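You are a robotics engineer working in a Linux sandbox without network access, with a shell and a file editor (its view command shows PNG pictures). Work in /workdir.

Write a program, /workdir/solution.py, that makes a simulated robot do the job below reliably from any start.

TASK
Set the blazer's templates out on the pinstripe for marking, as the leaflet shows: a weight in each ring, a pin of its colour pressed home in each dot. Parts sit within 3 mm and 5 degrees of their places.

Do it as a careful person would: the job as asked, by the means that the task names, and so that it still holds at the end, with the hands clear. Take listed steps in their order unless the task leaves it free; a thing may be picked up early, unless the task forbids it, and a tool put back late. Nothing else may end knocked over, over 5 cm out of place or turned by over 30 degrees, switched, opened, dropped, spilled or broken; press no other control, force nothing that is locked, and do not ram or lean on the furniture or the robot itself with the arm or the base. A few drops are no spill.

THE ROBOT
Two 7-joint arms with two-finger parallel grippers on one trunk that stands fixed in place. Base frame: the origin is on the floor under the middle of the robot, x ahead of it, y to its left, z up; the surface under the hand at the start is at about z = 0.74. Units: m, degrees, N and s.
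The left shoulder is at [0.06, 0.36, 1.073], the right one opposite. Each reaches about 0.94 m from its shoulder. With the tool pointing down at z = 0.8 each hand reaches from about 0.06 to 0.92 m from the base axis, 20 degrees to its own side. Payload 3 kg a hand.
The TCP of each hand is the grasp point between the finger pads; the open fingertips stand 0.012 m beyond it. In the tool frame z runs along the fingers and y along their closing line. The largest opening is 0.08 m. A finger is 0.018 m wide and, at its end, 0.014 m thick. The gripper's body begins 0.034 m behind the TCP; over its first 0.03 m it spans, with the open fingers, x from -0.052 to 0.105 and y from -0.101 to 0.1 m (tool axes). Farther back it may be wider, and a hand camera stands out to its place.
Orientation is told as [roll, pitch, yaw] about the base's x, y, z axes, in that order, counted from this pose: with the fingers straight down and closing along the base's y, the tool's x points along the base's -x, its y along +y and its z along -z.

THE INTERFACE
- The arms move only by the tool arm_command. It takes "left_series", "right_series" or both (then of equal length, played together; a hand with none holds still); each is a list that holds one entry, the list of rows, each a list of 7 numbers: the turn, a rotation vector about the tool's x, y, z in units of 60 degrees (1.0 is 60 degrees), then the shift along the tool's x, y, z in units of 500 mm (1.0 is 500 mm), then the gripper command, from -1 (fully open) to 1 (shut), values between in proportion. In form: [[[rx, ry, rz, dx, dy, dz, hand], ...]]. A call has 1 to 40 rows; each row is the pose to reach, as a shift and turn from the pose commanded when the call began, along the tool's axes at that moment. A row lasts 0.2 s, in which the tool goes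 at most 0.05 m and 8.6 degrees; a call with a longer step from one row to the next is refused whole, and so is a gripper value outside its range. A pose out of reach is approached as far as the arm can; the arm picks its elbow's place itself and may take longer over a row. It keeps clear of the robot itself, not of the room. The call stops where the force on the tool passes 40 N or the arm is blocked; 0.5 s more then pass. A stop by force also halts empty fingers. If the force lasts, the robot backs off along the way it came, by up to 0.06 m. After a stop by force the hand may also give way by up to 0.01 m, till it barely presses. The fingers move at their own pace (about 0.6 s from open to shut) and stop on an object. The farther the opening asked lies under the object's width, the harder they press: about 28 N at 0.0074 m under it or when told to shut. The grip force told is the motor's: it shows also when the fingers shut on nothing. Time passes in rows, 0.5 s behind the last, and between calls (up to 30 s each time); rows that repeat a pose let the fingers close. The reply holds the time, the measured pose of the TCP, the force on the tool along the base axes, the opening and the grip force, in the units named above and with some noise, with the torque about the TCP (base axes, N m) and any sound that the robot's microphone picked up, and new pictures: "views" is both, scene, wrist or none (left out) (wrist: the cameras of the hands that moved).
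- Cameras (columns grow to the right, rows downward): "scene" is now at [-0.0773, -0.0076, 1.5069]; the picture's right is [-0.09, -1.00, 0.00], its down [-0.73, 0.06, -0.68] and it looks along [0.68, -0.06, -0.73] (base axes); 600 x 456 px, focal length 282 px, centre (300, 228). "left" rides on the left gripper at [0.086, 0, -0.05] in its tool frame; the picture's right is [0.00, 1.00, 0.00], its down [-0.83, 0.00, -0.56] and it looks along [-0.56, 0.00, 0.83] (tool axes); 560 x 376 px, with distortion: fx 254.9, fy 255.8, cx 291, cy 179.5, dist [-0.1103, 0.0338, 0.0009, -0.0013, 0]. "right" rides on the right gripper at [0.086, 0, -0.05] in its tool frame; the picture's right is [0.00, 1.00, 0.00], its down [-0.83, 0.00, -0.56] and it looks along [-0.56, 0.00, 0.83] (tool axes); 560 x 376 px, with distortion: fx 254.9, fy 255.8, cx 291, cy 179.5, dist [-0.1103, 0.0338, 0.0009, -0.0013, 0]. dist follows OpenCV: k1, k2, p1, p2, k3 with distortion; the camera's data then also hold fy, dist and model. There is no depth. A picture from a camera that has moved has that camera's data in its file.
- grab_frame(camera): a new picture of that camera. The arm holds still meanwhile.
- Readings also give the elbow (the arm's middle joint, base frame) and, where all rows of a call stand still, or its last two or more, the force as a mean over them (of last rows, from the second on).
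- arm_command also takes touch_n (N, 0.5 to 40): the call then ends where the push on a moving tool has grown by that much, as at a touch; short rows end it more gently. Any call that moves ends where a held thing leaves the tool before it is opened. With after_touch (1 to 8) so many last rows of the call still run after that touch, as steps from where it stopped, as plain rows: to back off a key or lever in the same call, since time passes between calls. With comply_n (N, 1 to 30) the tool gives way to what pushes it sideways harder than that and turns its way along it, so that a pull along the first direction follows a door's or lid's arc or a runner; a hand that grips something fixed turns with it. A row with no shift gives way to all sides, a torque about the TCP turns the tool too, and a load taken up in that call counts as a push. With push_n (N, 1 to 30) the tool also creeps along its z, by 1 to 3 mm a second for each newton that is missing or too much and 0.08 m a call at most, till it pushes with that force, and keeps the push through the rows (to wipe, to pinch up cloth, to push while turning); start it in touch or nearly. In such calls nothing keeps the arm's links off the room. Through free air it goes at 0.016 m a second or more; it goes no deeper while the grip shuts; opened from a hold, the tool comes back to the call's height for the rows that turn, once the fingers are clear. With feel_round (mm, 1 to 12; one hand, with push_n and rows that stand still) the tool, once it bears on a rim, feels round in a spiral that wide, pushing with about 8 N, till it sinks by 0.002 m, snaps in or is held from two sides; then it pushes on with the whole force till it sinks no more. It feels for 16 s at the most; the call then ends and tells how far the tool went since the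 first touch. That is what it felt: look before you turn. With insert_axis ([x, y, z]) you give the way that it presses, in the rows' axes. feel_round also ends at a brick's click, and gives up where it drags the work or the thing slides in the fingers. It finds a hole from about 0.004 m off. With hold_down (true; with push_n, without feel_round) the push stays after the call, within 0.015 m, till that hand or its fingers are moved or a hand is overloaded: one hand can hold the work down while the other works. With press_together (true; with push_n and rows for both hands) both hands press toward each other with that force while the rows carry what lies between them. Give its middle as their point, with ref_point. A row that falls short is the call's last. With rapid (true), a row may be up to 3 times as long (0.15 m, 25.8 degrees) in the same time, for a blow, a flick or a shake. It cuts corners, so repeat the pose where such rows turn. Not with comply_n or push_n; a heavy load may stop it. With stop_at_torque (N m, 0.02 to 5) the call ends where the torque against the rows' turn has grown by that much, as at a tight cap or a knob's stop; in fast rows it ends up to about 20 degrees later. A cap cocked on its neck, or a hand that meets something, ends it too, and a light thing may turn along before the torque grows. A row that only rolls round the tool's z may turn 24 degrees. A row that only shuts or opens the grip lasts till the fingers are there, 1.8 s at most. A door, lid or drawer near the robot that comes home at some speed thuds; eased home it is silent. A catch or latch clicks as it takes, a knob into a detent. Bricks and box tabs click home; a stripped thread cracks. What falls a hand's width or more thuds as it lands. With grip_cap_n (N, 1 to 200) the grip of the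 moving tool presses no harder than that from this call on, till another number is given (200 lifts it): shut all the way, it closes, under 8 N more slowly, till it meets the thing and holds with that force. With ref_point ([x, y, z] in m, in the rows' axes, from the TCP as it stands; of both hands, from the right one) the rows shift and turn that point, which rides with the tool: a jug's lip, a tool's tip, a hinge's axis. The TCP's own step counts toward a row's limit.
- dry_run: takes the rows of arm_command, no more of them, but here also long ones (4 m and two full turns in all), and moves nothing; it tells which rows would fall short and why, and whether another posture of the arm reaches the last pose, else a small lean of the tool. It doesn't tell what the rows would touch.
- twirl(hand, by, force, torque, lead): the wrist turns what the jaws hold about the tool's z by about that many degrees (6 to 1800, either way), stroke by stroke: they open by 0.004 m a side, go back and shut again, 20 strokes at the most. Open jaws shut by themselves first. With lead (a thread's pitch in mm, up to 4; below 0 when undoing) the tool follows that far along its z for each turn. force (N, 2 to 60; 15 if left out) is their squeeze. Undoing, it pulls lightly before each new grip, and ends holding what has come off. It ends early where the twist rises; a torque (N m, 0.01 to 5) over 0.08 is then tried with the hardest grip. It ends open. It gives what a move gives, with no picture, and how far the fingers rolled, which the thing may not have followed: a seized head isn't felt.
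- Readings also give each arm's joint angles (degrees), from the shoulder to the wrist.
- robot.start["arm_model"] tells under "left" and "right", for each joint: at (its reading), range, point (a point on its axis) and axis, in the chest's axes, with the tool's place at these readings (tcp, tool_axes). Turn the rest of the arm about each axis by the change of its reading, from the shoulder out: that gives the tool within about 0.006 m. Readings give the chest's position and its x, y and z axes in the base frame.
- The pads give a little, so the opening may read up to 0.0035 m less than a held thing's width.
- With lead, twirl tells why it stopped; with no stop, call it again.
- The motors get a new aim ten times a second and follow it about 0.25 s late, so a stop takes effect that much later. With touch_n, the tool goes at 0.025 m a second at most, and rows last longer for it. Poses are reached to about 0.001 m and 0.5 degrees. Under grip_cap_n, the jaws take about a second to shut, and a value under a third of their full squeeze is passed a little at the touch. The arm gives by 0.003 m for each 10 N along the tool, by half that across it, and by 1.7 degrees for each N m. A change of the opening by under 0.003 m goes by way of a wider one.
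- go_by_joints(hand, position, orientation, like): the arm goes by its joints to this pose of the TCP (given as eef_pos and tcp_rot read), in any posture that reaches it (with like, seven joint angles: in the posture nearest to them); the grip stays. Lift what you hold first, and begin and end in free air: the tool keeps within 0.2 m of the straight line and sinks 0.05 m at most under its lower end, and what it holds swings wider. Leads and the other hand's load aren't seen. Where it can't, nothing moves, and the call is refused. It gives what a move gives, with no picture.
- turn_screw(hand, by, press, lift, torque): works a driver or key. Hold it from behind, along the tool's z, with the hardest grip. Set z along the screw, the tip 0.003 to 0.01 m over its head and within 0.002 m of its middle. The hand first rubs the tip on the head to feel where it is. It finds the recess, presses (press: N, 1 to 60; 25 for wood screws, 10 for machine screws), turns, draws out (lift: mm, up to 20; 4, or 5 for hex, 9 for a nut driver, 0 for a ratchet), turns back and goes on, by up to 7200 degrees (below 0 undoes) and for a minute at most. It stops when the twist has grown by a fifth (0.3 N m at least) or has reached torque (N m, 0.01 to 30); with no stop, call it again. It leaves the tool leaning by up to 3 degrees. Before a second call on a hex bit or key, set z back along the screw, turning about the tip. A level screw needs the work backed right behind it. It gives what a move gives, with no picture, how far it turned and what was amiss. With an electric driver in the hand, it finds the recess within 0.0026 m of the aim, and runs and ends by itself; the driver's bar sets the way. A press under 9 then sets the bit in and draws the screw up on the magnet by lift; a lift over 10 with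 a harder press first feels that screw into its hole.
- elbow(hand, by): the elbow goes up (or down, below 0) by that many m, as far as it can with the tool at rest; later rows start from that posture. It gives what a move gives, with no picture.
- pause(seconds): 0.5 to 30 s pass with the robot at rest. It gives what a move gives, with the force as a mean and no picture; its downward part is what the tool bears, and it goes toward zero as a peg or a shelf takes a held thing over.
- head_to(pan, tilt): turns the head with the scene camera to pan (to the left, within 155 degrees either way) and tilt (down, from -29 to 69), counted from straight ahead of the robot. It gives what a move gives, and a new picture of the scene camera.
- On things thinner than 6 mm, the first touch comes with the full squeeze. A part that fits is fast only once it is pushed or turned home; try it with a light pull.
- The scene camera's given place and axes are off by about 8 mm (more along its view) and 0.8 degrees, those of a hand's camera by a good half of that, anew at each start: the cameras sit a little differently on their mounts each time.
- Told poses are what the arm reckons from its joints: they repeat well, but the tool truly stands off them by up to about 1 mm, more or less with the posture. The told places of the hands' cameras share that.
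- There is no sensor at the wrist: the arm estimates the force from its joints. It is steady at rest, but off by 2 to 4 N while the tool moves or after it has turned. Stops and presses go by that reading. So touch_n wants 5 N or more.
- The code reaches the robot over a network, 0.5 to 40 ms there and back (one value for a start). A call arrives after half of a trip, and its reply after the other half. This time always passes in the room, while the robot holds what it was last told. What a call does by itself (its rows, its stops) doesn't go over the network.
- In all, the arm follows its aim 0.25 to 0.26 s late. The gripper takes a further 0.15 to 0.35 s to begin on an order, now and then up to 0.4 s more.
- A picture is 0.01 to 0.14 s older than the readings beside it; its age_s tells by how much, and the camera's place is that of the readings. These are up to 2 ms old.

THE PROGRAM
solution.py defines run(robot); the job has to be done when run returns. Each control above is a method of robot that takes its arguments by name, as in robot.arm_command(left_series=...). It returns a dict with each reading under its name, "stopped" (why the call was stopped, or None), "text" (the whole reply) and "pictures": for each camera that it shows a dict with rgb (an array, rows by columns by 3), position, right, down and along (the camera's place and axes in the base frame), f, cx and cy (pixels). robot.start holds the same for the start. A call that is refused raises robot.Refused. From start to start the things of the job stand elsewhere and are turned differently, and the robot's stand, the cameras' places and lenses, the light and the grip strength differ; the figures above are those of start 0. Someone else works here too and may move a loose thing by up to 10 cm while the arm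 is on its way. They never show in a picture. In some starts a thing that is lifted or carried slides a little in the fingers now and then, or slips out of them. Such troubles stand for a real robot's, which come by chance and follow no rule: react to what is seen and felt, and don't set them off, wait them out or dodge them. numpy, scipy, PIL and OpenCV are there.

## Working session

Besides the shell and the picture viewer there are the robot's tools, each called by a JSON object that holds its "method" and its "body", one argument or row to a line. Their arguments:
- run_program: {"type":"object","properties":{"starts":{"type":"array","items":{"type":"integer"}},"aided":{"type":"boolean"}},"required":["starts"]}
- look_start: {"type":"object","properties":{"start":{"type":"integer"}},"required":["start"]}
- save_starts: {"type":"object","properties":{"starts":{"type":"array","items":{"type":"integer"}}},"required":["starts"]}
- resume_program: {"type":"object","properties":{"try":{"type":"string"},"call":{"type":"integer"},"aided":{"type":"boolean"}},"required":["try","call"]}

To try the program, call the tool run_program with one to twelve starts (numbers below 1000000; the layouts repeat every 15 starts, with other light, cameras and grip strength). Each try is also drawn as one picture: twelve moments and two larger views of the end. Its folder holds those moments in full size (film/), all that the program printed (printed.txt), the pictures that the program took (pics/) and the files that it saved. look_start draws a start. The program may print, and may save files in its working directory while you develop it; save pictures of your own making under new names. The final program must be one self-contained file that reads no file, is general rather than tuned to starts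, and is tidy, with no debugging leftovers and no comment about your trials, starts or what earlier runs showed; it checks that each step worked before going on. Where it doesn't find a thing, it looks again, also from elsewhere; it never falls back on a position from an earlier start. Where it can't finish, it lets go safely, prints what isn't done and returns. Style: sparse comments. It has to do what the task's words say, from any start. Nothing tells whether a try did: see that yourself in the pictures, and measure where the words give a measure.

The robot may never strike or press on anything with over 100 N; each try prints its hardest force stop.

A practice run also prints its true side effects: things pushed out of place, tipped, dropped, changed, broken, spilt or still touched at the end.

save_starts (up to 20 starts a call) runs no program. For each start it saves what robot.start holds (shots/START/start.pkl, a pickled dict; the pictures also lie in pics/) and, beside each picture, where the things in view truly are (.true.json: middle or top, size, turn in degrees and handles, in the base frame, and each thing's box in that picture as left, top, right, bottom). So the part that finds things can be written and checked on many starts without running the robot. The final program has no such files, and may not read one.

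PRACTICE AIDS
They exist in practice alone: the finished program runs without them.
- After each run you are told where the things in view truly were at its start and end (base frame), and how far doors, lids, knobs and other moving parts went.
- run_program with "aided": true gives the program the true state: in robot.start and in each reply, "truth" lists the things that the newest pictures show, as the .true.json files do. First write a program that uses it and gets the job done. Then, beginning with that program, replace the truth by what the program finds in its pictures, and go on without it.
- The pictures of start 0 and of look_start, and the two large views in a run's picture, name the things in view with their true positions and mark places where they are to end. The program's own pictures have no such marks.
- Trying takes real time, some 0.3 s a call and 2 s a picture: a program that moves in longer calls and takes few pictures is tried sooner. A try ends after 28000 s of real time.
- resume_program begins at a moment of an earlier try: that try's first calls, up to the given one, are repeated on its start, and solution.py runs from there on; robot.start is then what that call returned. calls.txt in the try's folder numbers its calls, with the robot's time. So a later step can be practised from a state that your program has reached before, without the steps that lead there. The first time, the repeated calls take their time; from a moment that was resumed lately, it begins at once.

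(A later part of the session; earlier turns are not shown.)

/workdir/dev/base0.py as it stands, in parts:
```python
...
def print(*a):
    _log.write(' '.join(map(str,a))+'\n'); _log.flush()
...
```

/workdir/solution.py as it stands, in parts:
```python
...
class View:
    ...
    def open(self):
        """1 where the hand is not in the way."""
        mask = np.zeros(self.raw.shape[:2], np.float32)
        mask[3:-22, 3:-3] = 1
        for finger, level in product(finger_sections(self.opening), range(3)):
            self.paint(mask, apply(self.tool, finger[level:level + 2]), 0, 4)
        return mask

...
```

{"method": "run_program", "body": {
  "starts": [157,159,160,161,162,163,164,171]
}}

```text
start 157: the program ran to its end; ended at 1035 s after 577 calls; force stops 0; side effects: none; picture: runs/033_start157/film.png
truly, at the start (base frame, m): collar template middle [0.611, 0.148, 0.75], turned 6.0 degrees; cloth weight middle [0.817, 0.133, 0.755], turned -150.0 degrees; flap template middle [0.71, 0.253, 0.75], turned -3.0 degrees; cloth weight middle [0.872, 0.225, 0.755], turned 49.0 degrees; cuff template middle [0.449, -0.542, 0.75], turned -84.0 degrees; cloth weight middle [0.772, 0.063, 0.755], turned 81.0 degrees; lapel template middle [0.623, -0.434, 0.75], turned -170.0 degrees; cloth weight middle [0.776, -0.131, 0.755], turned -108.0 degrees; red marking pin middle [0.722, -0.168, 0.762], turned 133.0 degrees; blue marking pin middle [0.497, -0.264, 0.761], turned 102.0 degrees; blue marking pin middle [0.591, -0.535, 0.746], turned 103.0 degrees; red marking pin middle [0.782, -0.447, 0.746], turned -63.0 degrees; red marking pin middle [0.826, -0.462, 0.746], turned 167.0 degrees; small button back middle [0.55, 0.39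, 0.747], turned 164.0 degrees; large button back middle [0.625, 0.385, 0.747], turned 90.0 degrees
truly, at the end (base frame, m): collar template middle [0.662, -0.051, 0.768], turned -90.0 degrees; cloth weight middle [0.558, -0.282, 0.776], turned -165.0 degrees; flap template middle [0.662, -0.251, 0.768], turned -90.0 degrees; cloth weight middle [0.562, 0.014, 0.776], turned -11.0 degrees; cuff template middle [0.558, -0.025, 0.768], turned -90.0 degrees; cloth weight middle [0.661, -0.097, 0.776], turned 36.0 degrees; lapel template middle [0.559, -0.224, 0.768], turned -90.0 degrees; cloth weight middle [0.66, -0.286, 0.776], turned -167.0 degrees; red marking pin middle [0.666, 0.0, 0.765], turned 134.0 degrees; blue marking pin middle [0.652, -0.206, 0.765], turned 74.0 degrees; blue marking pin middle [0.562, -0.071, 0.765], turned 179.0 degrees; red marking pin middle [0.54, -0.159, 0.765], turned -180.0 degrees; red marking pin middle [0.544, -0.198, 0.765], turned 179.0 degrees; large satin button shell middle [0.53, 0.475, 0.745], turned 90.0 degrees; small button back middle [0.525, 0.545, 0.747], turned -159.0 degrees; small satin button shell middle [0.527, 0.615, 0.745], turned 90.0 degrees
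All templates, pins and weights are in place.

start 159: the program ran to its end; ended at 1100 s after 620 calls; force stops 0; side effects: none; picture: runs/033_start159/film.png
truly, at the start (base frame, m): collar template middle [0.609, 0.249, 0.75], turned -2.0 degrees; cloth weight middle [0.782, 0.358, 0.755], turned -114.0 degrees; flap template middle [0.5, 0.387, 0.75], turned -169.0 degrees; cloth weight middle [0.776, 0.176, 0.755], turned 158.0 degrees; cuff template middle [0.488, -0.487, 0.75], turned -109.0 degrees; cloth weight middle [0.781, 0.096, 0.755], turned -162.0 degrees; lapel template middle [0.621, -0.336, 0.75], turned 177.0 degrees; cloth weight middle [0.902, -0.246, 0.755], turned -162.0 degrees; red marking pin middle [0.807, -0.328, 0.746], turned 98.0 degrees; blue marking pin middle [0.727, -0.463, 0.746], turned 14.0 degrees; blue marking pin middle [0.738, -0.231, 0.746], turned -145.0 degrees; red marking pin middle [0.78, 0.026, 0.746], turned -176.0 degrees; red marking pin middle [0.598, -0.409, 0.746], turned -102.0 degrees; leaflet middle [0.929, 0.013, 0.873], turned -89.0 degrees; small button back middle [0.55, 0.49, 0.747], turned 164.0 degrees; large button back middle [0.625, 0.485, 0.747], turned 90.0 degrees
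truly, at the end (base frame, m): collar template middle [0.662, 0.049, 0.768], turned -90.0 degrees; cloth weight middle [0.562, 0.114, 0.776], turned -84.0 degrees; flap template middle [0.663, -0.151, 0.768], turned -90.0 degrees; cloth weight middle [0.559, -0.183, 0.776], turned 159.0 degrees; cuff template middle [0.557, 0.075, 0.768], turned -90.0 degrees; cloth weight middle [0.661, 0.002, 0.776], turned -117.0 degrees; lapel template middle [0.559, -0.124, 0.768], turned -90.0 degrees; cloth weight middle [0.66, -0.186, 0.776], turned -147.0 degrees; red marking pin middle [0.544, -0.098, 0.765], turned -179.0 degrees; blue marking pin middle [0.562, 0.029, 0.765], turned 179.0 degrees; blue marking pin middle [0.652, -0.106, 0.765], turned 150.0 degrees; red marking pin middle [0.666, 0.1, 0.765], turned -15.0 degrees; red marking pin middle [0.54, -0.059, 0.765], turned 179.0 degrees; small button back middle [0.55, 0.49, 0.747], turned 164.0 degrees; large satin button shell middle [0.53, 0.575, 0.745], turned 90.0 degrees; large button back middle [0.625, 0.485, 0.747], turned 90.0 degrees
All templates, pins and weights are in place.

start 160: the program ran to its end; ended at 1336 s after 762 calls; force stops 0; side effects: none; picture: runs/033_start160/film.png
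truly, at the start (base frame, m): collar template middle [0.548, 0.3, 0.75], turned -176.0 degrees; cloth weight middle [0.851, 0.294, 0.755], turned -155.0 degrees; flap template middle [0.584, 0.422, 0.75], turned 176.0 degrees; cloth weight middle [0.748, 0.349, 0.755], turned 99.0 degrees; cuff template middle [0.526, -0.424, 0.75], turned 114.0 degrees; cloth weight middle [0.765, 0.122, 0.755], turned 82.0 degrees; lapel template middle [0.605, -0.272, 0.75], turned 178.0 degrees; cloth weight middle [0.77, 0.003, 0.755], turned -54.0 degrees; red marking pin middle [0.742, -0.056, 0.746], turned 149.0 degrees; blue marking pin middle [0.504, -0.213, 0.747], turned -168.0 degrees; blue marking pin middle [0.644, -0.348, 0.746], turned -64.0 degrees; red marking pin middle [0.771, 0.187, 0.746], turned -34.0 degrees; red marking pin middle [0.744, 0.062, 0.746], turned -19.0 degrees; large button back middle [0.625, 0.535, 0.747], turned 90.0 degrees; small button back middle [0.55, 0.54, 0.747], turned 164.0 degrees; large satin button shell middle [0.53, 0.625, 0.745], turned 90.0 degrees
truly, at the end (base frame, m): collar template middle [0.663, 0.099, 0.768], turned -90.0 degrees; cloth weight middle [0.562, 0.164, 0.776], turned -170.0 degrees; flap template middle [0.662, -0.101, 0.768], turned -90.0 degrees; cloth weight middle [0.558, -0.133, 0.776], turned 69.0 degrees; cuff template middle [0.558, 0.125, 0.768], turned -90.0 degrees; cloth weight middle [0.662, 0.051, 0.776], turned 128.0 degrees; lapel template middle [0.559, -0.074, 0.768], turned -90.0 degrees; cloth weight middle [0.659, -0.137, 0.776], turned -54.0 degrees; red marking pin middle [0.54, -0.009, 0.765], turned -63.0 degrees; blue marking pin middle [0.652, -0.056, 0.765], turned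 -29.0 degrees; blue marking pin middle [0.562, 0.079, 0.765], turned -174.0 degrees; red marking pin middle [0.666, 0.15, 0.765], turned 120.0 degrees; red marking pin middle [0.544, -0.048, 0.765], turned 179.0 degrees; small button back middle [0.55, 0.54, 0.747], turned 164.0 degrees; large satin button shell middle [0.53, 0.625, 0.745], turned 90.0 degrees; large button back middle [0.625, 0.535, 0.747], turned 90.0 degrees
Setback: the fingers missed the red pin.
All templates, pins and weights are in place.

start 161: the program ran to its end; ended at 1331 s after 762 calls; force stops 0; side effects: none; picture: runs/033_start161/film.png
truly, at the start (base frame, m): collar template middle [0.615, 0.294, 0.75], turned 1.0 degrees; cloth weight middle [0.878, 0.313, 0.755], turned -15.0 degrees; flap template middle [0.576, 0.395, 0.75], turned -180.0 degrees; cloth weight middle [0.78, 0.303, 0.755], turned -171.0 degrees; cuff template middle [0.573, -0.423, 0.75], turned 36.0 degrees; cloth weight middle [0.788, 0.195, 0.755], turned 91.0 degrees; lapel template middle [0.561, -0.277, 0.75], turned 176.0 degrees; cloth weight middle [0.77, 0.052, 0.755], turned 82.0 degrees; red marking pin middle [0.73, -0.117, 0.746], turned 27.0 degrees; blue marking pin middle [0.706, -0.25, 0.746], turned -144.0 degrees; blue marking pin middle [0.671, -0.06, 0.765], turned -117.0 degrees; red marking pin middle [0.708, -0.316, 0.746], turned -158.0 degrees; red marking pin middle [0.516, -0.227, 0.746], turned -96.0 degrees; small button back middle [0.55, 0.54, 0.747], turned 164.0 degrees; large button back middle [0.625, 0.535, 0.747], turned 90.0 degrees
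truly, at the end (base frame, m): collar template middle [0.662, 0.098, 0.768], turned -90.0 degrees; cloth weight middle [0.562, 0.164, 0.776], turned -43.0 degrees; flap template middle [0.662, -0.102, 0.768], turned -90.0 degrees; cloth weight middle [0.558, -0.133, 0.776], turned 160.0 degrees; cuff template middle [0.558, 0.125, 0.768], turned -90.0 degrees; cloth weight middle [0.661, 0.052, 0.776], turned 46.0 degrees; lapel template middle [0.559, -0.074, 0.768], turned -90.0 degrees; cloth weight middle [0.659, -0.137, 0.776], turned 22.0 degrees; red marking pin middle [0.544, -0.048, 0.765], turned 0.0 degrees; blue marking pin middle [0.562, 0.079, 0.765], turned -178.0 degrees; blue marking pin middle [0.652, -0.056, 0.765], turned -60.0 degrees; red marking pin middle [0.54, -0.009, 0.765], turned -138.0 degrees; red marking pin middle [0.666, 0.15, 0.765], turned -3.0 degrees; small button back middle [0.55, 0.54, 0.747], turned 164.0 degrees; large satin button shell middle [0.53, 0.625, 0.745], turned 90.0 degrees; large button back middle [0.625, 0.535, 0.747], turned 90.0 degrees
Setback: the flap template is no longer where it was.
Setback: the left arm was stopped: stopped in row 4 (left hand): the held thing left the tool; the commanded pose is now the measured one.
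Setback: the left arm was stopped: stopped in row 1 (left hand): the held thing left the tool; the commanded pose is now the measured one.
All templates, pins and weights are in place.

start 162: the program ran to its end; ended at 1268 s after 701 calls; force stops 0; side effects: none; picture: runs/033_start162/film.png
truly, at the start (base frame, m): collar template middle [0.501, 0.321, 0.75], turned -14.0 degrees; cloth weight middle [0.811, 0.362, 0.755], turned 167.0 degrees; flap template middle [0.674, 0.449, 0.75], turned 170.0 degrees; cloth weight middle [0.767, 0.059, 0.755], turned -62.0 degrees; cuff template middle [0.49, -0.428, 0.75], turned -78.0 degrees; cloth weight middle [0.753, 0.166, 0.755], turned -7.0 degrees; lapel template middle [0.618, -0.273, 0.75], turned 179.0 degrees; cloth weight middle [0.855, 0.292, 0.755], turned -52.0 degrees; red marking pin middle [0.773, 0.259, 0.746], turned -34.0 degrees; blue marking pin middle [0.587, -0.371, 0.746], turned -35.0 degrees; blue marking pin middle [0.777, -0.349, 0.746], turned 37.0 degrees; red marking pin middle [0.827, -0.248, 0.746], turned -120.0 degrees; red marking pin middle [0.799, -0.018, 0.746], turned 6.0 degrees
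truly, at the end (base frame, m): collar template middle [0.662, 0.098, 0.768], turned -90.0 degrees; cloth weight middle [0.562, 0.164, 0.776], turned 107.0 degrees; flap template middle [0.662, -0.102, 0.768], turned -90.0 degrees; cloth weight middle [0.659, -0.136, 0.776], turned -122.0 degrees; cuff template middle [0.558, 0.125, 0.768], turned -90.0 degrees; cloth weight middle [0.661, 0.052, 0.776], turned -37.0 degrees; lapel template middle [0.559, -0.074, 0.768], turned -90.0 degrees; cloth weight middle [0.557, -0.133, 0.776], turned -52.0 degrees; red marking pin middle [0.666, 0.15, 0.765], turned -180.0 degrees; blue marking pin middle [0.562, 0.079, 0.765], turned 0.0 degrees; blue marking pin middle [0.652, -0.056, 0.765], turned 167.0 degrees; red marking pin middle [0.544, -0.048, 0.765], turned 179.0 degrees; red marking pin middle [0.54, -0.009, 0.765], turned -28.0 degrees; small button back middle [0.55, 0.54, 0.747], turned 164.0 degrees; large satin button shell middle [0.53, 0.625, 0.745], turned 90.0 degrees; large button back middle [0.625, 0.535, 0.747], turned 90.0 degrees
All templates, pins and weights are in place.

start 163: the program ran to its end; ended at 1285 s after 722 calls; force stops 0; side effects: none; picture: runs/033_start163/film.png
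truly, at the start (base frame, m): collar template middle [0.537, 0.237, 0.75], turned -174.0 degrees; cloth weight middle [0.785, 0.173, 0.755], turned -123.0 degrees; flap template middle [0.675, 0.357, 0.75], turned 5.0 degrees; cloth weight middle [0.763, 0.252, 0.755], turned -51.0 degrees; cuff template middle [0.775, -0.541, 0.75], turned 180.0 degrees; cloth weight middle [0.783, 0.087, 0.755], turned 10.0 degrees; lapel template middle [0.609, -0.38, 0.75], turned -179.0 degrees; cloth weight middle [0.782, -0.069, 0.755], turned -49.0 degrees; red marking pin middle [0.767, 0.0, 0.746], turned 143.0 degrees; blue marking pin middle [0.633, -0.483, 0.746], turned -110.0 degrees; blue marking pin middle [0.716, -0.458, 0.746], turned 161.0 degrees; red marking pin middle [0.864, -0.341, 0.746], turned -78.0 degrees; red marking pin middle [0.447, -0.423, 0.746], turned -109.0 degrees
truly, at the end (base frame, m): collar template middle [0.662, -0.001, 0.768], turned -90.0 degrees; cloth weight middle [0.562, 0.064, 0.776], turned 177.0 degrees; flap template middle [0.662, -0.201, 0.768], turned -90.0 degrees; cloth weight middle [0.66, -0.235, 0.776], turned -66.0 degrees; cuff template middle [0.558, 0.025, 0.768], turned -90.0 degrees; cloth weight middle [0.558, -0.232, 0.776], turned -19.0 degrees; lapel template middle [0.559, -0.174, 0.768], turned -90.0 degrees; cloth weight middle [0.661, -0.048, 0.776], turned -87.0 degrees; red marking pin middle [0.666, 0.05, 0.765], turned -150.0 degrees; blue marking pin middle [0.562, -0.021, 0.765], turned 164.0 degrees; blue marking pin middle [0.652, -0.156, 0.765], turned 165.0 degrees; red marking pin middle [0.544, -0.148, 0.765], turned 162.0 degrees; red marking pin middle [0.54, -0.109, 0.765], turned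 -179.0 degrees; large satin button shell middle [0.53, 0.525, 0.745], turned 90.0 degrees; small button back middle [0.525, 0.595, 0.747], turned -159.0 degrees; small satin button shell middle [0.527, 0.665, 0.745], turned 90.0 degrees
Setback: the red pin is no longer where it was.
Setback: the weight did not come up.
All templates, pins and weights are in place.

start 164: the program ran to its end; ended at 1152 s after 657 calls; force stops 0; side effects: none; picture: runs/033_start164/film.png
truly, at the start (base frame, m): collar template middle [0.614, 0.3, 0.75], turned 2.0 degrees; cloth weight middle [0.414, 0.388, 0.755], turned -88.0 degrees; flap template middle [0.705, 0.445, 0.75], turned -163.0 degrees; cloth weight middle [0.765, 0.223, 0.755], turned 94.0 degrees; cuff template middle [0.614, -0.429, 0.75], turned 178.0 degrees; cloth weight middle [0.847, 0.34, 0.755], turned -101.0 degrees; lapel template middle [0.44, -0.231, 0.75], turned -20.0 degrees; cloth weight middle [0.776, 0.077, 0.755], turned 102.0 degrees; red marking pin middle [0.739, -0.118, 0.746], turned -86.0 degrees; blue marking pin middle [0.775, -0.269, 0.746], turned -127.0 degrees; blue marking pin middle [0.473, -0.381, 0.746], turned -59.0 degrees; red marking pin middle [0.729, 0.038, 0.746], turned 160.0 degrees; red marking pin middle [0.744, -0.418, 0.746], turned 156.0 degrees; leaflet middle [0.919, 0.013, 0.873], turned -90.0 degrees
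truly, at the end (base frame, m): collar template middle [0.662, 0.099, 0.768], turned -90.0 degrees; cloth weight middle [0.559, -0.133, 0.776], turned -118.0 degrees; flap template middle [0.662, -0.101, 0.768], turned -90.0 degrees; cloth weight middle [0.661, 0.052, 0.776], turned 48.0 degrees; cuff template middle [0.558, 0.126, 0.768], turned -90.0 degrees; cloth weight middle [0.562, 0.164, 0.776], turned -131.0 degrees; lapel template middle [0.559, -0.074, 0.768], turned -90.0 degrees; cloth weight middle [0.66, -0.137, 0.776], turned 57.0 degrees; red marking pin middle [0.54, -0.009, 0.765], turned 74.0 degrees; blue marking pin middle [0.652, -0.056, 0.765], turned -30.0 degrees; blue marking pin middle [0.562, 0.079, 0.765], turned 165.0 degrees; red marking pin middle [0.666, 0.15, 0.765], turned -152.0 degrees; red marking pin middle [0.544, -0.048, 0.765], turned -159.0 degrees; small button back middle [0.55, 0.54, 0.747], turned 164.0 degrees; large satin button shell middle [0.53, 0.625, 0.745], turned 90.0 degrees; large button back middle [0.625, 0.535, 0.747], turned 90.0 degrees
All templates, pins and weights are in place.

start 171: the program ran to its end; ended at 1088 s after 619 calls; force stops 0; side effects: none; picture: runs/033_start171/film.png
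truly, at the start (base frame, m): collar template middle [0.614, 0.25, 0.75], turned 2.0 degrees; cloth weight middle [0.769, 0.202, 0.755], turned -136.0 degrees; flap template middle [0.474, 0.381, 0.75], turned -168.0 degrees; cloth weight middle [0.732, 0.345, 0.755], turned -167.0 degrees; cuff template middle [0.577, -0.425, 0.75], turned -2.0 degrees; cloth weight middle [0.891, 0.248, 0.755], turned -35.0 degrees; lapel template middle [0.616, -0.313, 0.75], turned -176.0 degrees; cloth weight middle [0.78, -0.006, 0.755], turned -61.0 degrees; red marking pin middle [0.702, -0.063, 0.765], turned -117.0 degrees; blue marking pin middle [0.713, -0.435, 0.746], turned 58.0 degrees; blue marking pin middle [0.581, -0.537, 0.746], turned 44.0 degrees; red marking pin middle [0.747, 0.003, 0.746], turned 10.0 degrees; red marking pin middle [0.764, -0.396, 0.746], turned 10.0 degrees
truly, at the end (base frame, m): collar template middle [0.662, 0.049, 0.768], turned -90.0 degrees; cloth weight middle [0.662, 0.002, 0.776], turned 179.0 degrees; flap template middle [0.663, -0.151, 0.768], turned -90.0 degrees; cloth weight middle [0.558, -0.183, 0.776], turned -137.0 degrees; cuff template middle [0.558, 0.075, 0.768], turned -90.0 degrees; cloth weight middle [0.562, 0.114, 0.776], turned -94.0 degrees; lapel template middle [0.559, -0.124, 0.768], turned -90.0 degrees; cloth weight middle [0.659, -0.186, 0.776], turned -106.0 degrees; red marking pin middle [0.54, -0.059, 0.765], turned -165.0 degrees; blue marking pin middle [0.652, -0.106, 0.765], turned 166.0 degrees; blue marking pin middle [0.562, 0.029, 0.765], turned 45.0 degrees; red marking pin middle [0.666, 0.1, 0.765], turned -59.0 degrees; red marking pin middle [0.544, -0.098, 0.765], turned -165.0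 degrees; small button back middle [0.55, 0.49, 0.747], turned 164.0 degrees; large satin button shell middle [0.53, 0.575, 0.745], turned 90.0 degrees; small button back middle [0.525, 0.645, 0.747], turned -159.0 degrees
All templates, pins and weights are in place.
```

{"method": "run_program", "body": {
  "starts": [165,166,167,168,169,170,172,173]
}}

```text
start 165: the program ran to its end; ended at 1190 s after 649 calls; force stops 0; side effects: none; picture: runs/034_start165/film.png
truly, at the start (base frame, m): collar template middle [0.545, 0.252, 0.75], turned 12.0 degrees; cloth weight middle [0.761, 0.213, 0.755], turned -3.0 degrees; flap template middle [0.55, 0.377, 0.75], turned 178.0 degrees; cloth weight middle [0.872, 0.273, 0.755], turned -30.0 degrees; cuff template middle [0.453, -0.472, 0.75], turned 177.0 degrees; cloth weight middle [0.769, 0.101, 0.755], turned 5.0 degrees; lapel template middle [0.556, -0.358, 0.75], turned 175.0 degrees; cloth weight middle [0.78, 0.01, 0.755], turned 90.0 degrees; red marking pin middle [0.731, -0.231, 0.746], turned -170.0 degrees; blue marking pin middle [0.727, -0.433, 0.746], turned 178.0 degrees; blue marking pin middle [0.748, -0.157, 0.746], turned -148.0 degrees; red marking pin middle [0.8, -0.073, 0.746], turned 11.0 degrees; red marking pin middle [0.81, -0.377, 0.746], turned 112.0 degrees
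truly, at the end (base frame, m): collar template middle [0.662, 0.049, 0.768], turned -90.0 degrees; cloth weight middle [0.558, -0.183, 0.776], turned -33.0 degrees; flap template middle [0.662, -0.151, 0.768], turned -90.0 degrees; cloth weight middle [0.562, 0.114, 0.776], turned -44.0 degrees; cuff template middle [0.558, 0.075, 0.768], turned -90.0 degrees; cloth weight middle [0.661, 0.002, 0.776], turned -25.0 degrees; lapel template middle [0.559, -0.124, 0.768], turned -90.0 degrees; cloth weight middle [0.659, -0.186, 0.776], turned 45.0 degrees; red marking pin middle [0.54, -0.059, 0.765], turned 30.0 degrees; blue marking pin middle [0.562, 0.029, 0.765], turned 169.0 degrees; blue marking pin middle [0.652, -0.106, 0.765], turned -179.0 degrees; red marking pin middle [0.666, 0.1, 0.765], turned -159.0 degrees; red marking pin middle [0.544, -0.098, 0.765], turned -167.0 degrees; large satin button shell middle [0.53, 0.575, 0.745], turned 90.0 degrees; large button back middle [0.625, 0.485, 0.747], turned 90.0 degrees; small satin button shell middle [0.527, 0.715, 0.745], turned 90.0 degrees
All templates, pins and weights are in place.

start 166: the program ran to its end; ended at 1170 s after 664 calls; force stops 0; side effects: none; picture: runs/034_start166/film.png
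truly, at the start (base frame, m): collar template middle [0.615, 0.301, 0.75], turned 0.0 degrees; cloth weight middle [0.759, 0.285, 0.755], turned 94.0 degrees; flap template middle [0.551, 0.439, 0.75], turned -161.0 degrees; cloth weight middle [0.787, 0.214, 0.755], turned 111.0 degrees; cuff template middle [0.504, -0.446, 0.75], turned 176.0 degrees; cloth weight middle [0.849, 0.326, 0.755], turned -84.0 degrees; lapel template middle [0.508, -0.278, 0.75], turned 154.0 degrees; cloth weight middle [0.771, 0.023, 0.755], turned -150.0 degrees; red marking pin middle [0.656, -0.253, 0.746], turned 46.0 degrees; blue marking pin middle [0.75, 0.139, 0.746], turned -20.0 degrees; blue marking pin middle [0.805, -0.125, 0.746], turned 29.0 degrees; red marking pin middle [0.794, 0.112, 0.746], turned -18.0 degrees; red marking pin middle [0.772, -0.305, 0.746], turned -179.0 degrees; large button back middle [0.625, 0.535, 0.747], turned 90.0 degrees; small button back middle [0.55, 0.54, 0.747], turned 164.0 degrees
truly, at the end (base frame, m): collar template middle [0.662, 0.098, 0.768], turned -90.0 degrees; cloth weight middle [0.558, -0.133, 0.776], turned 64.0 degrees; flap template middle [0.663, -0.102, 0.768], turned -90.0 degrees; cloth weight middle [0.662, 0.052, 0.776], turned 67.0 degrees; cuff template middle [0.558, 0.125, 0.768], turned -90.0 degrees; cloth weight middle [0.562, 0.164, 0.776], turned -113.0 degrees; lapel template middle [0.559, -0.074, 0.768], turned -90.0 degrees; cloth weight middle [0.659, -0.137, 0.776], turned 150.0 degrees; red marking pin middle [0.54, -0.009, 0.765], turned -165.0 degrees; blue marking pin middle [0.562, 0.079, 0.765], turned -151.0 degrees; blue marking pin middle [0.652, -0.056, 0.765], turned -1.0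 degrees; red marking pin middle [0.666, 0.15, 0.765], turned 2.0 degrees; red marking pin middle [0.544, -0.048, 0.765], turned -179.0 degrees; small button back middle [0.55, 0.54, 0.747], turned 164.0 degrees; large satin button shell middle [0.53, 0.625, 0.745], turned 90.0 degrees; large button back middle [0.625, 0.535, 0.747], turned 90.0 degrees
All templates, pins and weights are in place.

start 167: the program ran to its end; ended at 1405 s after 768 calls; force stops 0; side effects: none; picture: runs/034_start167/film.png
truly, at the start (base frame, m): collar template middle [0.631, 0.144, 0.75], turned 9.0 degrees; cloth weight middle [0.893, 0.128, 0.755], turned -172.0 degrees; flap template middle [0.542, 0.281, 0.75], turned -150.0 degrees; cloth weight middle [0.849, 0.264, 0.755], turned -149.0 degrees; cuff template middle [0.751, -0.566, 0.75], turned 137.0 degrees; cloth weight middle [0.806, -0.07, 0.755], turned 91.0 degrees; lapel template middle [0.641, -0.42, 0.75], turned 177.0 degrees; cloth weight middle [0.825, -0.144, 0.755], turned -122.0 degrees; red marking pin middle [0.806, -0.343, 0.764], turned 95.0 degrees; blue marking pin middle [0.819, -0.453, 0.746], turned 89.0 degrees; blue marking pin middle [0.898, -0.426, 0.746], turned -153.0 degrees; red marking pin middle [0.792, -0.208, 0.746], turned -178.0 degrees; red marking pin middle [0.581, -0.348, 0.761], turned -103.0 degrees; small button back middle [0.6, 0.39, 0.747], turned 164.0 degrees; large button back middle [0.675, 0.385, 0.747], turned 90.0 degrees; large satin button shell middle [0.58, 0.475, 0.745], turned 90.0 degrees
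truly, at the end (base frame, m): collar template middle [0.712, -0.051, 0.768], turned -90.0 degrees; cloth weight middle [0.608, -0.283, 0.776], turned 158.0 degrees; flap template middle [0.712, -0.251, 0.768], turned -90.0 degrees; cloth weight middle [0.612, 0.014, 0.776], turned -146.0 degrees; cuff template middle [0.608, -0.025, 0.768], turned -90.0 degrees; cloth weight middle [0.711, -0.099, 0.776], turned 121.0 degrees; lapel template middle [0.609, -0.224, 0.768], turned -90.0 degrees; cloth weight middle [0.709, -0.286, 0.776], turned 178.0 degrees; red marking pin middle [0.594, -0.198, 0.765], turned 165.0 degrees; blue marking pin middle [0.702, -0.206, 0.765], turned -91.0 degrees; blue marking pin middle [0.612, -0.071, 0.765], turned -77.0 degrees; red marking pin middle [0.716, 0.0, 0.765], turned -179.0 degrees; red marking pin middle [0.59, -0.159, 0.765], turned -74.0 degrees; small button back middle [0.575, 0.545, 0.747], turned -159.0 degrees; large satin button shell middle [0.58, 0.475, 0.745], turned 90.0 degrees; small satin button shell middle [0.577, 0.615, 0.745], turned 90.0 degrees
Setback: the right arm was stopped: stopped in row 9 (right hand): the held thing left the tool; the commanded pose is now the measured one.
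Setback: the right arm was stopped: stopped in row 23 (right hand): the held thing left the tool; the commanded pose is now the measured one.
Setback: the right arm was stopped: stopped in row 8 (right hand): the held thing left the tool; the commanded pose is now the measured one.
All templates, pins and weights are in place.

start 168: the program ran to its end; ended at 1345 s after 747 calls; force stops 0; side effects: none; picture: runs/034_start168/film.png
truly, at the start (base frame, m): collar template middle [0.636, 0.254, 0.75], turned -2.0 degrees; cloth weight middle [0.793, 0.231, 0.755], turned 111.0 degrees; flap template middle [0.665, 0.369, 0.75], turned 169.0 degrees; cloth weight middle [0.784, 0.115, 0.755], turned 31.0 degrees; cuff template middle [0.546, -0.453, 0.75], turned -175.0 degrees; cloth weight middle [0.82, 0.321, 0.755], turned 129.0 degrees; lapel template middle [0.618, -0.323, 0.75], turned 179.0 degrees; cloth weight middle [0.777, 0.001, 0.755], turned 16.0 degrees; red marking pin middle [0.734, 0.143, 0.746], turned -9.0 degrees; blue marking pin middle [0.765, 0.057, 0.746], turned -62.0 degrees; blue marking pin middle [0.825, -0.368, 0.746], turned -60.0 degrees; red marking pin middle [0.545, -0.056, 0.764], turned 154.0 degrees; red marking pin middle [0.647, -0.106, 0.764], turned -108.0 degrees; small button back middle [0.55, 0.49, 0.747], turned 164.0 degrees; large button back middle [0.625, 0.485, 0.747], turned 90.0 degrees; leaflet middle [0.924, -0.035, 0.873], turned -90.0 degrees
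truly, at the end (base frame, m): collar template middle [0.662, 0.049, 0.768], turned -90.0 degrees; cloth weight middle [0.558, -0.182, 0.776], turned 81.0 degrees; flap template middle [0.662, -0.151, 0.768], turned -90.0 degrees; cloth weight middle [0.661, 0.002, 0.776], turned -14.0 degrees; cuff template middle [0.558, 0.075, 0.768], turned -90.0 degrees; cloth weight middle [0.562, 0.114, 0.776], turned 70.0 degrees; lapel template middle [0.559, -0.124, 0.768], turned -90.0 degrees; cloth weight middle [0.66, -0.186, 0.776], turned -29.0 degrees; red marking pin middle [0.544, -0.098, 0.765], turned -60.0 degrees; blue marking pin middle [0.562, 0.029, 0.765], turned 149.0 degrees; blue marking pin middle [0.652, -0.106, 0.765], turned -11.0 degrees; red marking pin middle [0.54, -0.059, 0.765], turned 15.0 degrees; red marking pin middle [0.666, 0.1, 0.765], turned 61.0 degrees; large satin button shell middle [0.53, 0.575, 0.745], turned 90.0 degrees; small button back middle [0.525, 0.645, 0.747], turned -159.0 degrees; large button back middle [0.625, 0.485, 0.747], turned 90.0 degrees
Setback: the blue pin is no longer where it was.
All templates, pins and weights are in place.

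start 169: the program ran to its end; ended at 1262 s after 711 calls; force stops 0; side effects: none; picture: runs/034_start169/film.png
truly, at the start (base frame, m): collar template middle [0.719, 0.177, 0.75], turned -5.0 degrees; cloth weight middle [0.878, 0.15, 0.755], turned 143.0 degrees; flap template middle [0.644, 0.305, 0.75], turned -172.0 degrees; cloth weight middle [0.825, 0.285, 0.755], turned 40.0 degrees; cuff template middle [0.56, -0.578, 0.75], turned -143.0 degrees; cloth weight middle [0.77, 0.032, 0.755], turned 78.0 degrees; lapel template middle [0.618, -0.423, 0.75], turned 179.0 degrees; cloth weight middle [0.758, -0.123, 0.755], turned 32.0 degrees; red marking pin middle [0.723, 0.022, 0.762], turned 56.0 degrees; blue marking pin middle [0.773, -0.047, 0.746], turned -5.0 degrees; blue marking pin middle [0.864, -0.448, 0.746], turned 176.0 degrees; red marking pin middle [0.728, -0.325, 0.746], turned 174.0 degrees; red marking pin middle [0.889, -0.395, 0.746], turned 78.0 degrees; small button back middle [0.55, 0.39, 0.747], turned 164.0 degrees; large button back middle [0.625, 0.385, 0.747], turned 90.0 degrees
truly, at the end (base frame, m): collar template middle [0.662, -0.052, 0.768], turned -90.0 degrees; cloth weight middle [0.558, -0.283, 0.776], turned 144.0 degrees; flap template middle [0.662, -0.251, 0.768], turned -90.0 degrees; cloth weight middle [0.562, 0.014, 0.776], turned 40.0 degrees; cuff template middle [0.558, -0.025, 0.768], turned -90.0 degrees; cloth weight middle [0.661, -0.098, 0.776], turned 48.0 degrees; lapel template middle [0.559, -0.224, 0.768], turned -90.0 degrees; cloth weight middle [0.659, -0.286, 0.776], turned -28.0 degrees; red marking pin middle [0.666, 0.0, 0.765], turned 57.0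 degrees; blue marking pin middle [0.652, -0.206, 0.765], turned -30.0 degrees; blue marking pin middle [0.562, -0.071, 0.765], turned 177.0 degrees; red marking pin middle [0.54, -0.159, 0.765], turned -179.0 degrees; red marking pin middle [0.544, -0.198, 0.765], turned -180.0 degrees; large satin button shell middle [0.53, 0.475, 0.745], turned 90.0 degrees; small button back middle [0.525, 0.545, 0.747], turned -159.0 degrees; small satin button shell middle [0.527, 0.615, 0.745], turned 90.0 degrees
All templates, pins and weights are in place.

start 170: the program ran to its end; ended at 1149 s after 650 calls; force stops 0; side effects: none; picture: runs/034_start170/film.png
truly, at the start (base frame, m): collar template middle [0.576, 0.234, 0.75], turned -4.0 degrees; cloth weight middle [0.73, 0.247, 0.755], turned 135.0 degrees; flap template middle [0.589, 0.39, 0.75], turned -21.0 degrees; cloth weight middle [0.78, 0.078, 0.755], turned -54.0 degrees; cuff template middle [0.555, -0.491, 0.75], turned 37.0 degrees; cloth weight middle [0.743, 0.332, 0.755], turned 5.0 degrees; lapel template middle [0.574, -0.341, 0.75], turned -180.0 degrees; cloth weight middle [0.854, 0.273, 0.755], turned 49.0 degrees; red marking pin middle [0.731, -0.323, 0.746], turned 60.0 degrees; blue marking pin middle [0.735, -0.392, 0.746], turned -96.0 degrees; blue marking pin middle [0.777, -0.463, 0.746], turned 162.0 degrees; red marking pin middle [0.795, -0.034, 0.746], turned 25.0 degrees; red marking pin middle [0.738, -0.202, 0.746], turned 58.0 degrees; leaflet middle [0.924, -0.035, 0.873], turned -90.0 degrees; large button back middle [0.625, 0.485, 0.747], turned 90.0 degrees; small button back middle [0.55, 0.49, 0.747], turned 164.0 degrees
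truly, at the end (base frame, m): collar template middle [0.662, 0.048, 0.768], turned -90.0 degrees; cloth weight middle [0.661, 0.001, 0.776], turned 90.0 degrees; flap template middle [0.662, -0.151, 0.768], turned -90.0 degrees; cloth weight middle [0.66, -0.186, 0.776], turned -114.0 degrees; cuff template middle [0.558, 0.075, 0.768], turned -90.0 degrees; cloth weight middle [0.559, -0.183, 0.776], turned 6.0 degrees; lapel template middle [0.559, -0.124, 0.768], turned -90.0 degrees; cloth weight middle [0.562, 0.114, 0.776], turned 19.0 degrees; red marking pin middle [0.544, -0.098, 0.765], turned 179.0 degrees; blue marking pin middle [0.652, -0.106, 0.765], turned 166.0 degrees; blue marking pin middle [0.562, 0.029, 0.765], turned 180.0 degrees; red marking pin middle [0.666, 0.1, 0.765], turned -151.0 degrees; red marking pin middle [0.54, -0.059, 0.765], turned -161.0 degrees; small button back middle [0.55, 0.49, 0.747], turned 164.0 degrees; large satin button shell middle [0.53, 0.575, 0.745], turned 90.0 degrees; small button back middle [0.525, 0.645, 0.747], turned -159.0 degrees
All templates, pins and weights are in place.

start 172: the program ran to its end; ended at 1290 s after 715 calls; force stops 0; side effects: none; picture: runs/034_start172/film.png
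truly, at the start (base frame, m): collar template middle [0.611, 0.148, 0.75], turned 6.0 degrees; cloth weight middle [0.817, 0.133, 0.755], turned -150.0 degrees; flap template middle [0.71, 0.253, 0.75], turned -3.0 degrees; cloth weight middle [0.872, 0.225, 0.755], turned 49.0 degrees; cuff template middle [0.449, -0.542, 0.75], turned -84.0 degrees; cloth weight middle [0.772, 0.063, 0.755], turned 81.0 degrees; lapel template middle [0.623, -0.434, 0.75], turned -170.0 degrees; cloth weight middle [0.776, -0.131, 0.755], turned -108.0 degrees; red marking pin middle [0.722, -0.168, 0.762], turned 133.0 degrees; blue marking pin middle [0.497, -0.264, 0.761], turned 102.0 degrees; blue marking pin middle [0.591, -0.535, 0.746], turned 103.0 degrees; red marking pin middle [0.782, -0.447, 0.746], turned -63.0 degrees; red marking pin middle [0.826, -0.462, 0.746], turned 167.0 degrees; small button back middle [0.55, 0.39, 0.747], turned 164.0 degrees; large button back middle [0.625, 0.385, 0.747], turned 90.0 degrees
truly, at the end (base frame, m): collar template middle [0.662, -0.052, 0.768], turned -90.0 degrees; cloth weight middle [0.562, 0.014, 0.776], turned -180.0 degrees; flap template middle [0.662, -0.251, 0.768], turned -90.0 degrees; cloth weight middle [0.66, -0.287, 0.776], turned 143.0 degrees; cuff template middle [0.557, -0.025, 0.768], turned -90.0 degrees; cloth weight middle [0.558, -0.282, 0.776], turned 66.0 degrees; lapel template middle [0.559, -0.225, 0.768], turned -90.0 degrees; cloth weight middle [0.661, -0.098, 0.776], turned -154.0 degrees; red marking pin middle [0.666, 0.0, 0.765], turned 134.0 degrees; blue marking pin middle [0.562, -0.071, 0.765], turned 159.0 degrees; blue marking pin middle [0.652, -0.206, 0.765], turned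 -30.0 degrees; red marking pin middle [0.54, -0.159, 0.765], turned 0.0 degrees; red marking pin middle [0.544, -0.198, 0.765], turned -179.0 degrees; large satin button shell middle [0.53, 0.475, 0.745], turned 90.0 degrees; small button back middle [0.525, 0.545, 0.747], turned -159.0 degrees; small satin button shell middle [0.527, 0.615, 0.745], turned 90.0 degrees
Setback: the blue pin slipped out.
Setback: the weight is no longer where it was.
All templates, pins and weights are in place.

start 173: the program ran to its end; ended at 1127 s after 627 calls; force stops 0; side effects: none; picture: runs/034_start173/film.png
truly, at the start (base frame, m): collar template middle [0.546, 0.23, 0.752], turned -163.0 degrees; cloth weight middle [0.788, 0.255, 0.755], turned -119.0 degrees; flap template middle [0.663, 0.374, 0.75], turned 0.0 degrees; cloth weight middle [0.768, 0.161, 0.755], turned 67.0 degrees; cuff template middle [0.59, -0.473, 0.75], turned 143.0 degrees; cloth weight middle [0.782, 0.081, 0.755], turned -95.0 degrees; lapel template middle [0.619, -0.32, 0.75], turned 174.0 degrees; cloth weight middle [0.777, -0.018, 0.755], turned -154.0 degrees; red marking pin middle [0.731, -0.172, 0.746], turned 8.0 degrees; blue marking pin middle [0.693, -0.102, 0.765], turned 153.0 degrees; blue marking pin middle [0.756, -0.353, 0.746], turned 163.0 degrees; red marking pin middle [0.606, -0.102, 0.765], turned 27.0 degrees; red marking pin middle [0.875, -0.325, 0.746], turned -102.0 degrees; leaflet middle [0.924, -0.035, 0.873], turned -90.0 degrees
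truly, at the end (base frame, m): collar template middle [0.662, 0.049, 0.768], turned -90.0 degrees; cloth weight middle [0.562, 0.114, 0.776], turned -179.0 degrees; flap template middle [0.662, -0.151, 0.768], turned -90.0 degrees; cloth weight middle [0.558, -0.183, 0.776], turned 37.0 degrees; cuff template middle [0.557, 0.075, 0.768], turned -90.0 degrees; cloth weight middle [0.661, 0.002, 0.776], turned -140.0 degrees; lapel template middle [0.559, -0.124, 0.768], turned -90.0 degrees; cloth weight middle [0.659, -0.186, 0.776], turned 146.0 degrees; red marking pin middle [0.54, -0.059, 0.765], turned -151.0 degrees; blue marking pin middle [0.652, -0.106, 0.765], turned -49.0 degrees; blue marking pin middle [0.562, 0.029, 0.765], turned -178.0 degrees; red marking pin middle [0.666, 0.1, 0.765], turned 27.0 degrees; red marking pin middle [0.544, -0.098, 0.765], turned 173.0 degrees; large satin button shell middle [0.53, 0.575, 0.745], turned 90.0 degrees; small button back middle [0.525, 0.645, 0.747], turned -159.0 degrees; large button back middle [0.625, 0.485, 0.747], turned 90.0 degrees
All templates, pins and weights are in place.
```

View /workdir/runs/034_start167/film.png

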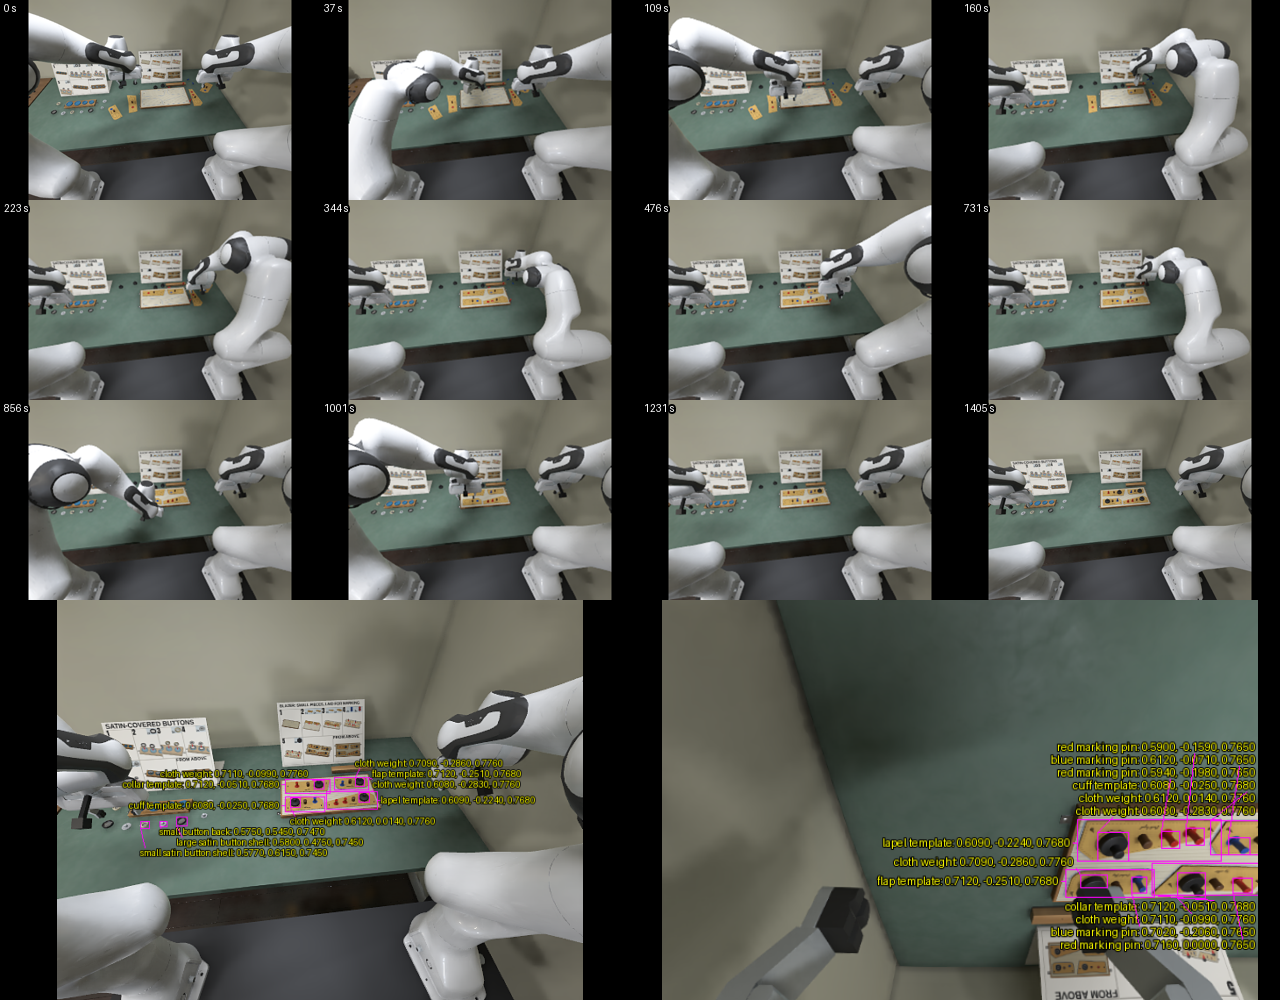

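```bash
cd /workdir; cmp solution.py runs/034_start173/solution.py && cmp solution.py runs/033_start157/solution.py && echo same; sed -n 1,22p solution.py; grep -c -E "DBG|dbg|truth|pickle|imwrite|_S\b" solution.py; cat runs/03[34]_start*/printed.txt | grep Setback | sed 's/stopped in row [0-9]*//' | sort | uniq -c; python - <<'E'
import ast,re
s=open('/workdir/solution.py').read()
names=[n.name for n in ast.walk(ast.parse(s)) if isinstance(n,(ast.FunctionDef,ast.ClassDef))]+re.findall(r'^([A-Z_]+) =',s,re.M)
print('unused:',[n for n in set(names) if len(re.findall(r'\b%s\b'%n,s))<2])
E
```

```text
same
"""Lays the blazer's templates on the pinstripe, then pins them and weights them."""
from copy import copy
from dataclasses import dataclass, replace
from functools import cached_property, lru_cache
from itertools import islice, product

import cv2
import numpy as np
from scipy import ndimage
from scipy.spatial.transform import Rotation

UP = np.array([0.0, 0.0, 1.0])
DOWNWARD = np.diag([-1.0, 1.0, -1.0])
ROUGH_TABLE = 0.74
FINGERTIP = 0.012


class Setback(Exception):
    """A step did not work; it may be tried again."""


# ---------------------------------------------------------------- geometry
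0
      1 Setback: the blue pin is no longer where it was.
      1 Setback: the blue pin slipped out.
      1 Setback: the fingers missed the red pin.
      1 Setback: the flap template is no longer where it was.
      2 Setback: the left arm was stopped:  (left hand): the held thing left the tool; the commanded pose is now the measured one.
      1 Setback: the red pin is no longer where it was.
      3 Setback: the right arm was stopped:  (right hand): the held thing left the tool; the commanded pose is now the measured one.
      1 Setback: the weight did not come up.
      1 Setback: the weight is no longer where it was.
unused: ['run']
```

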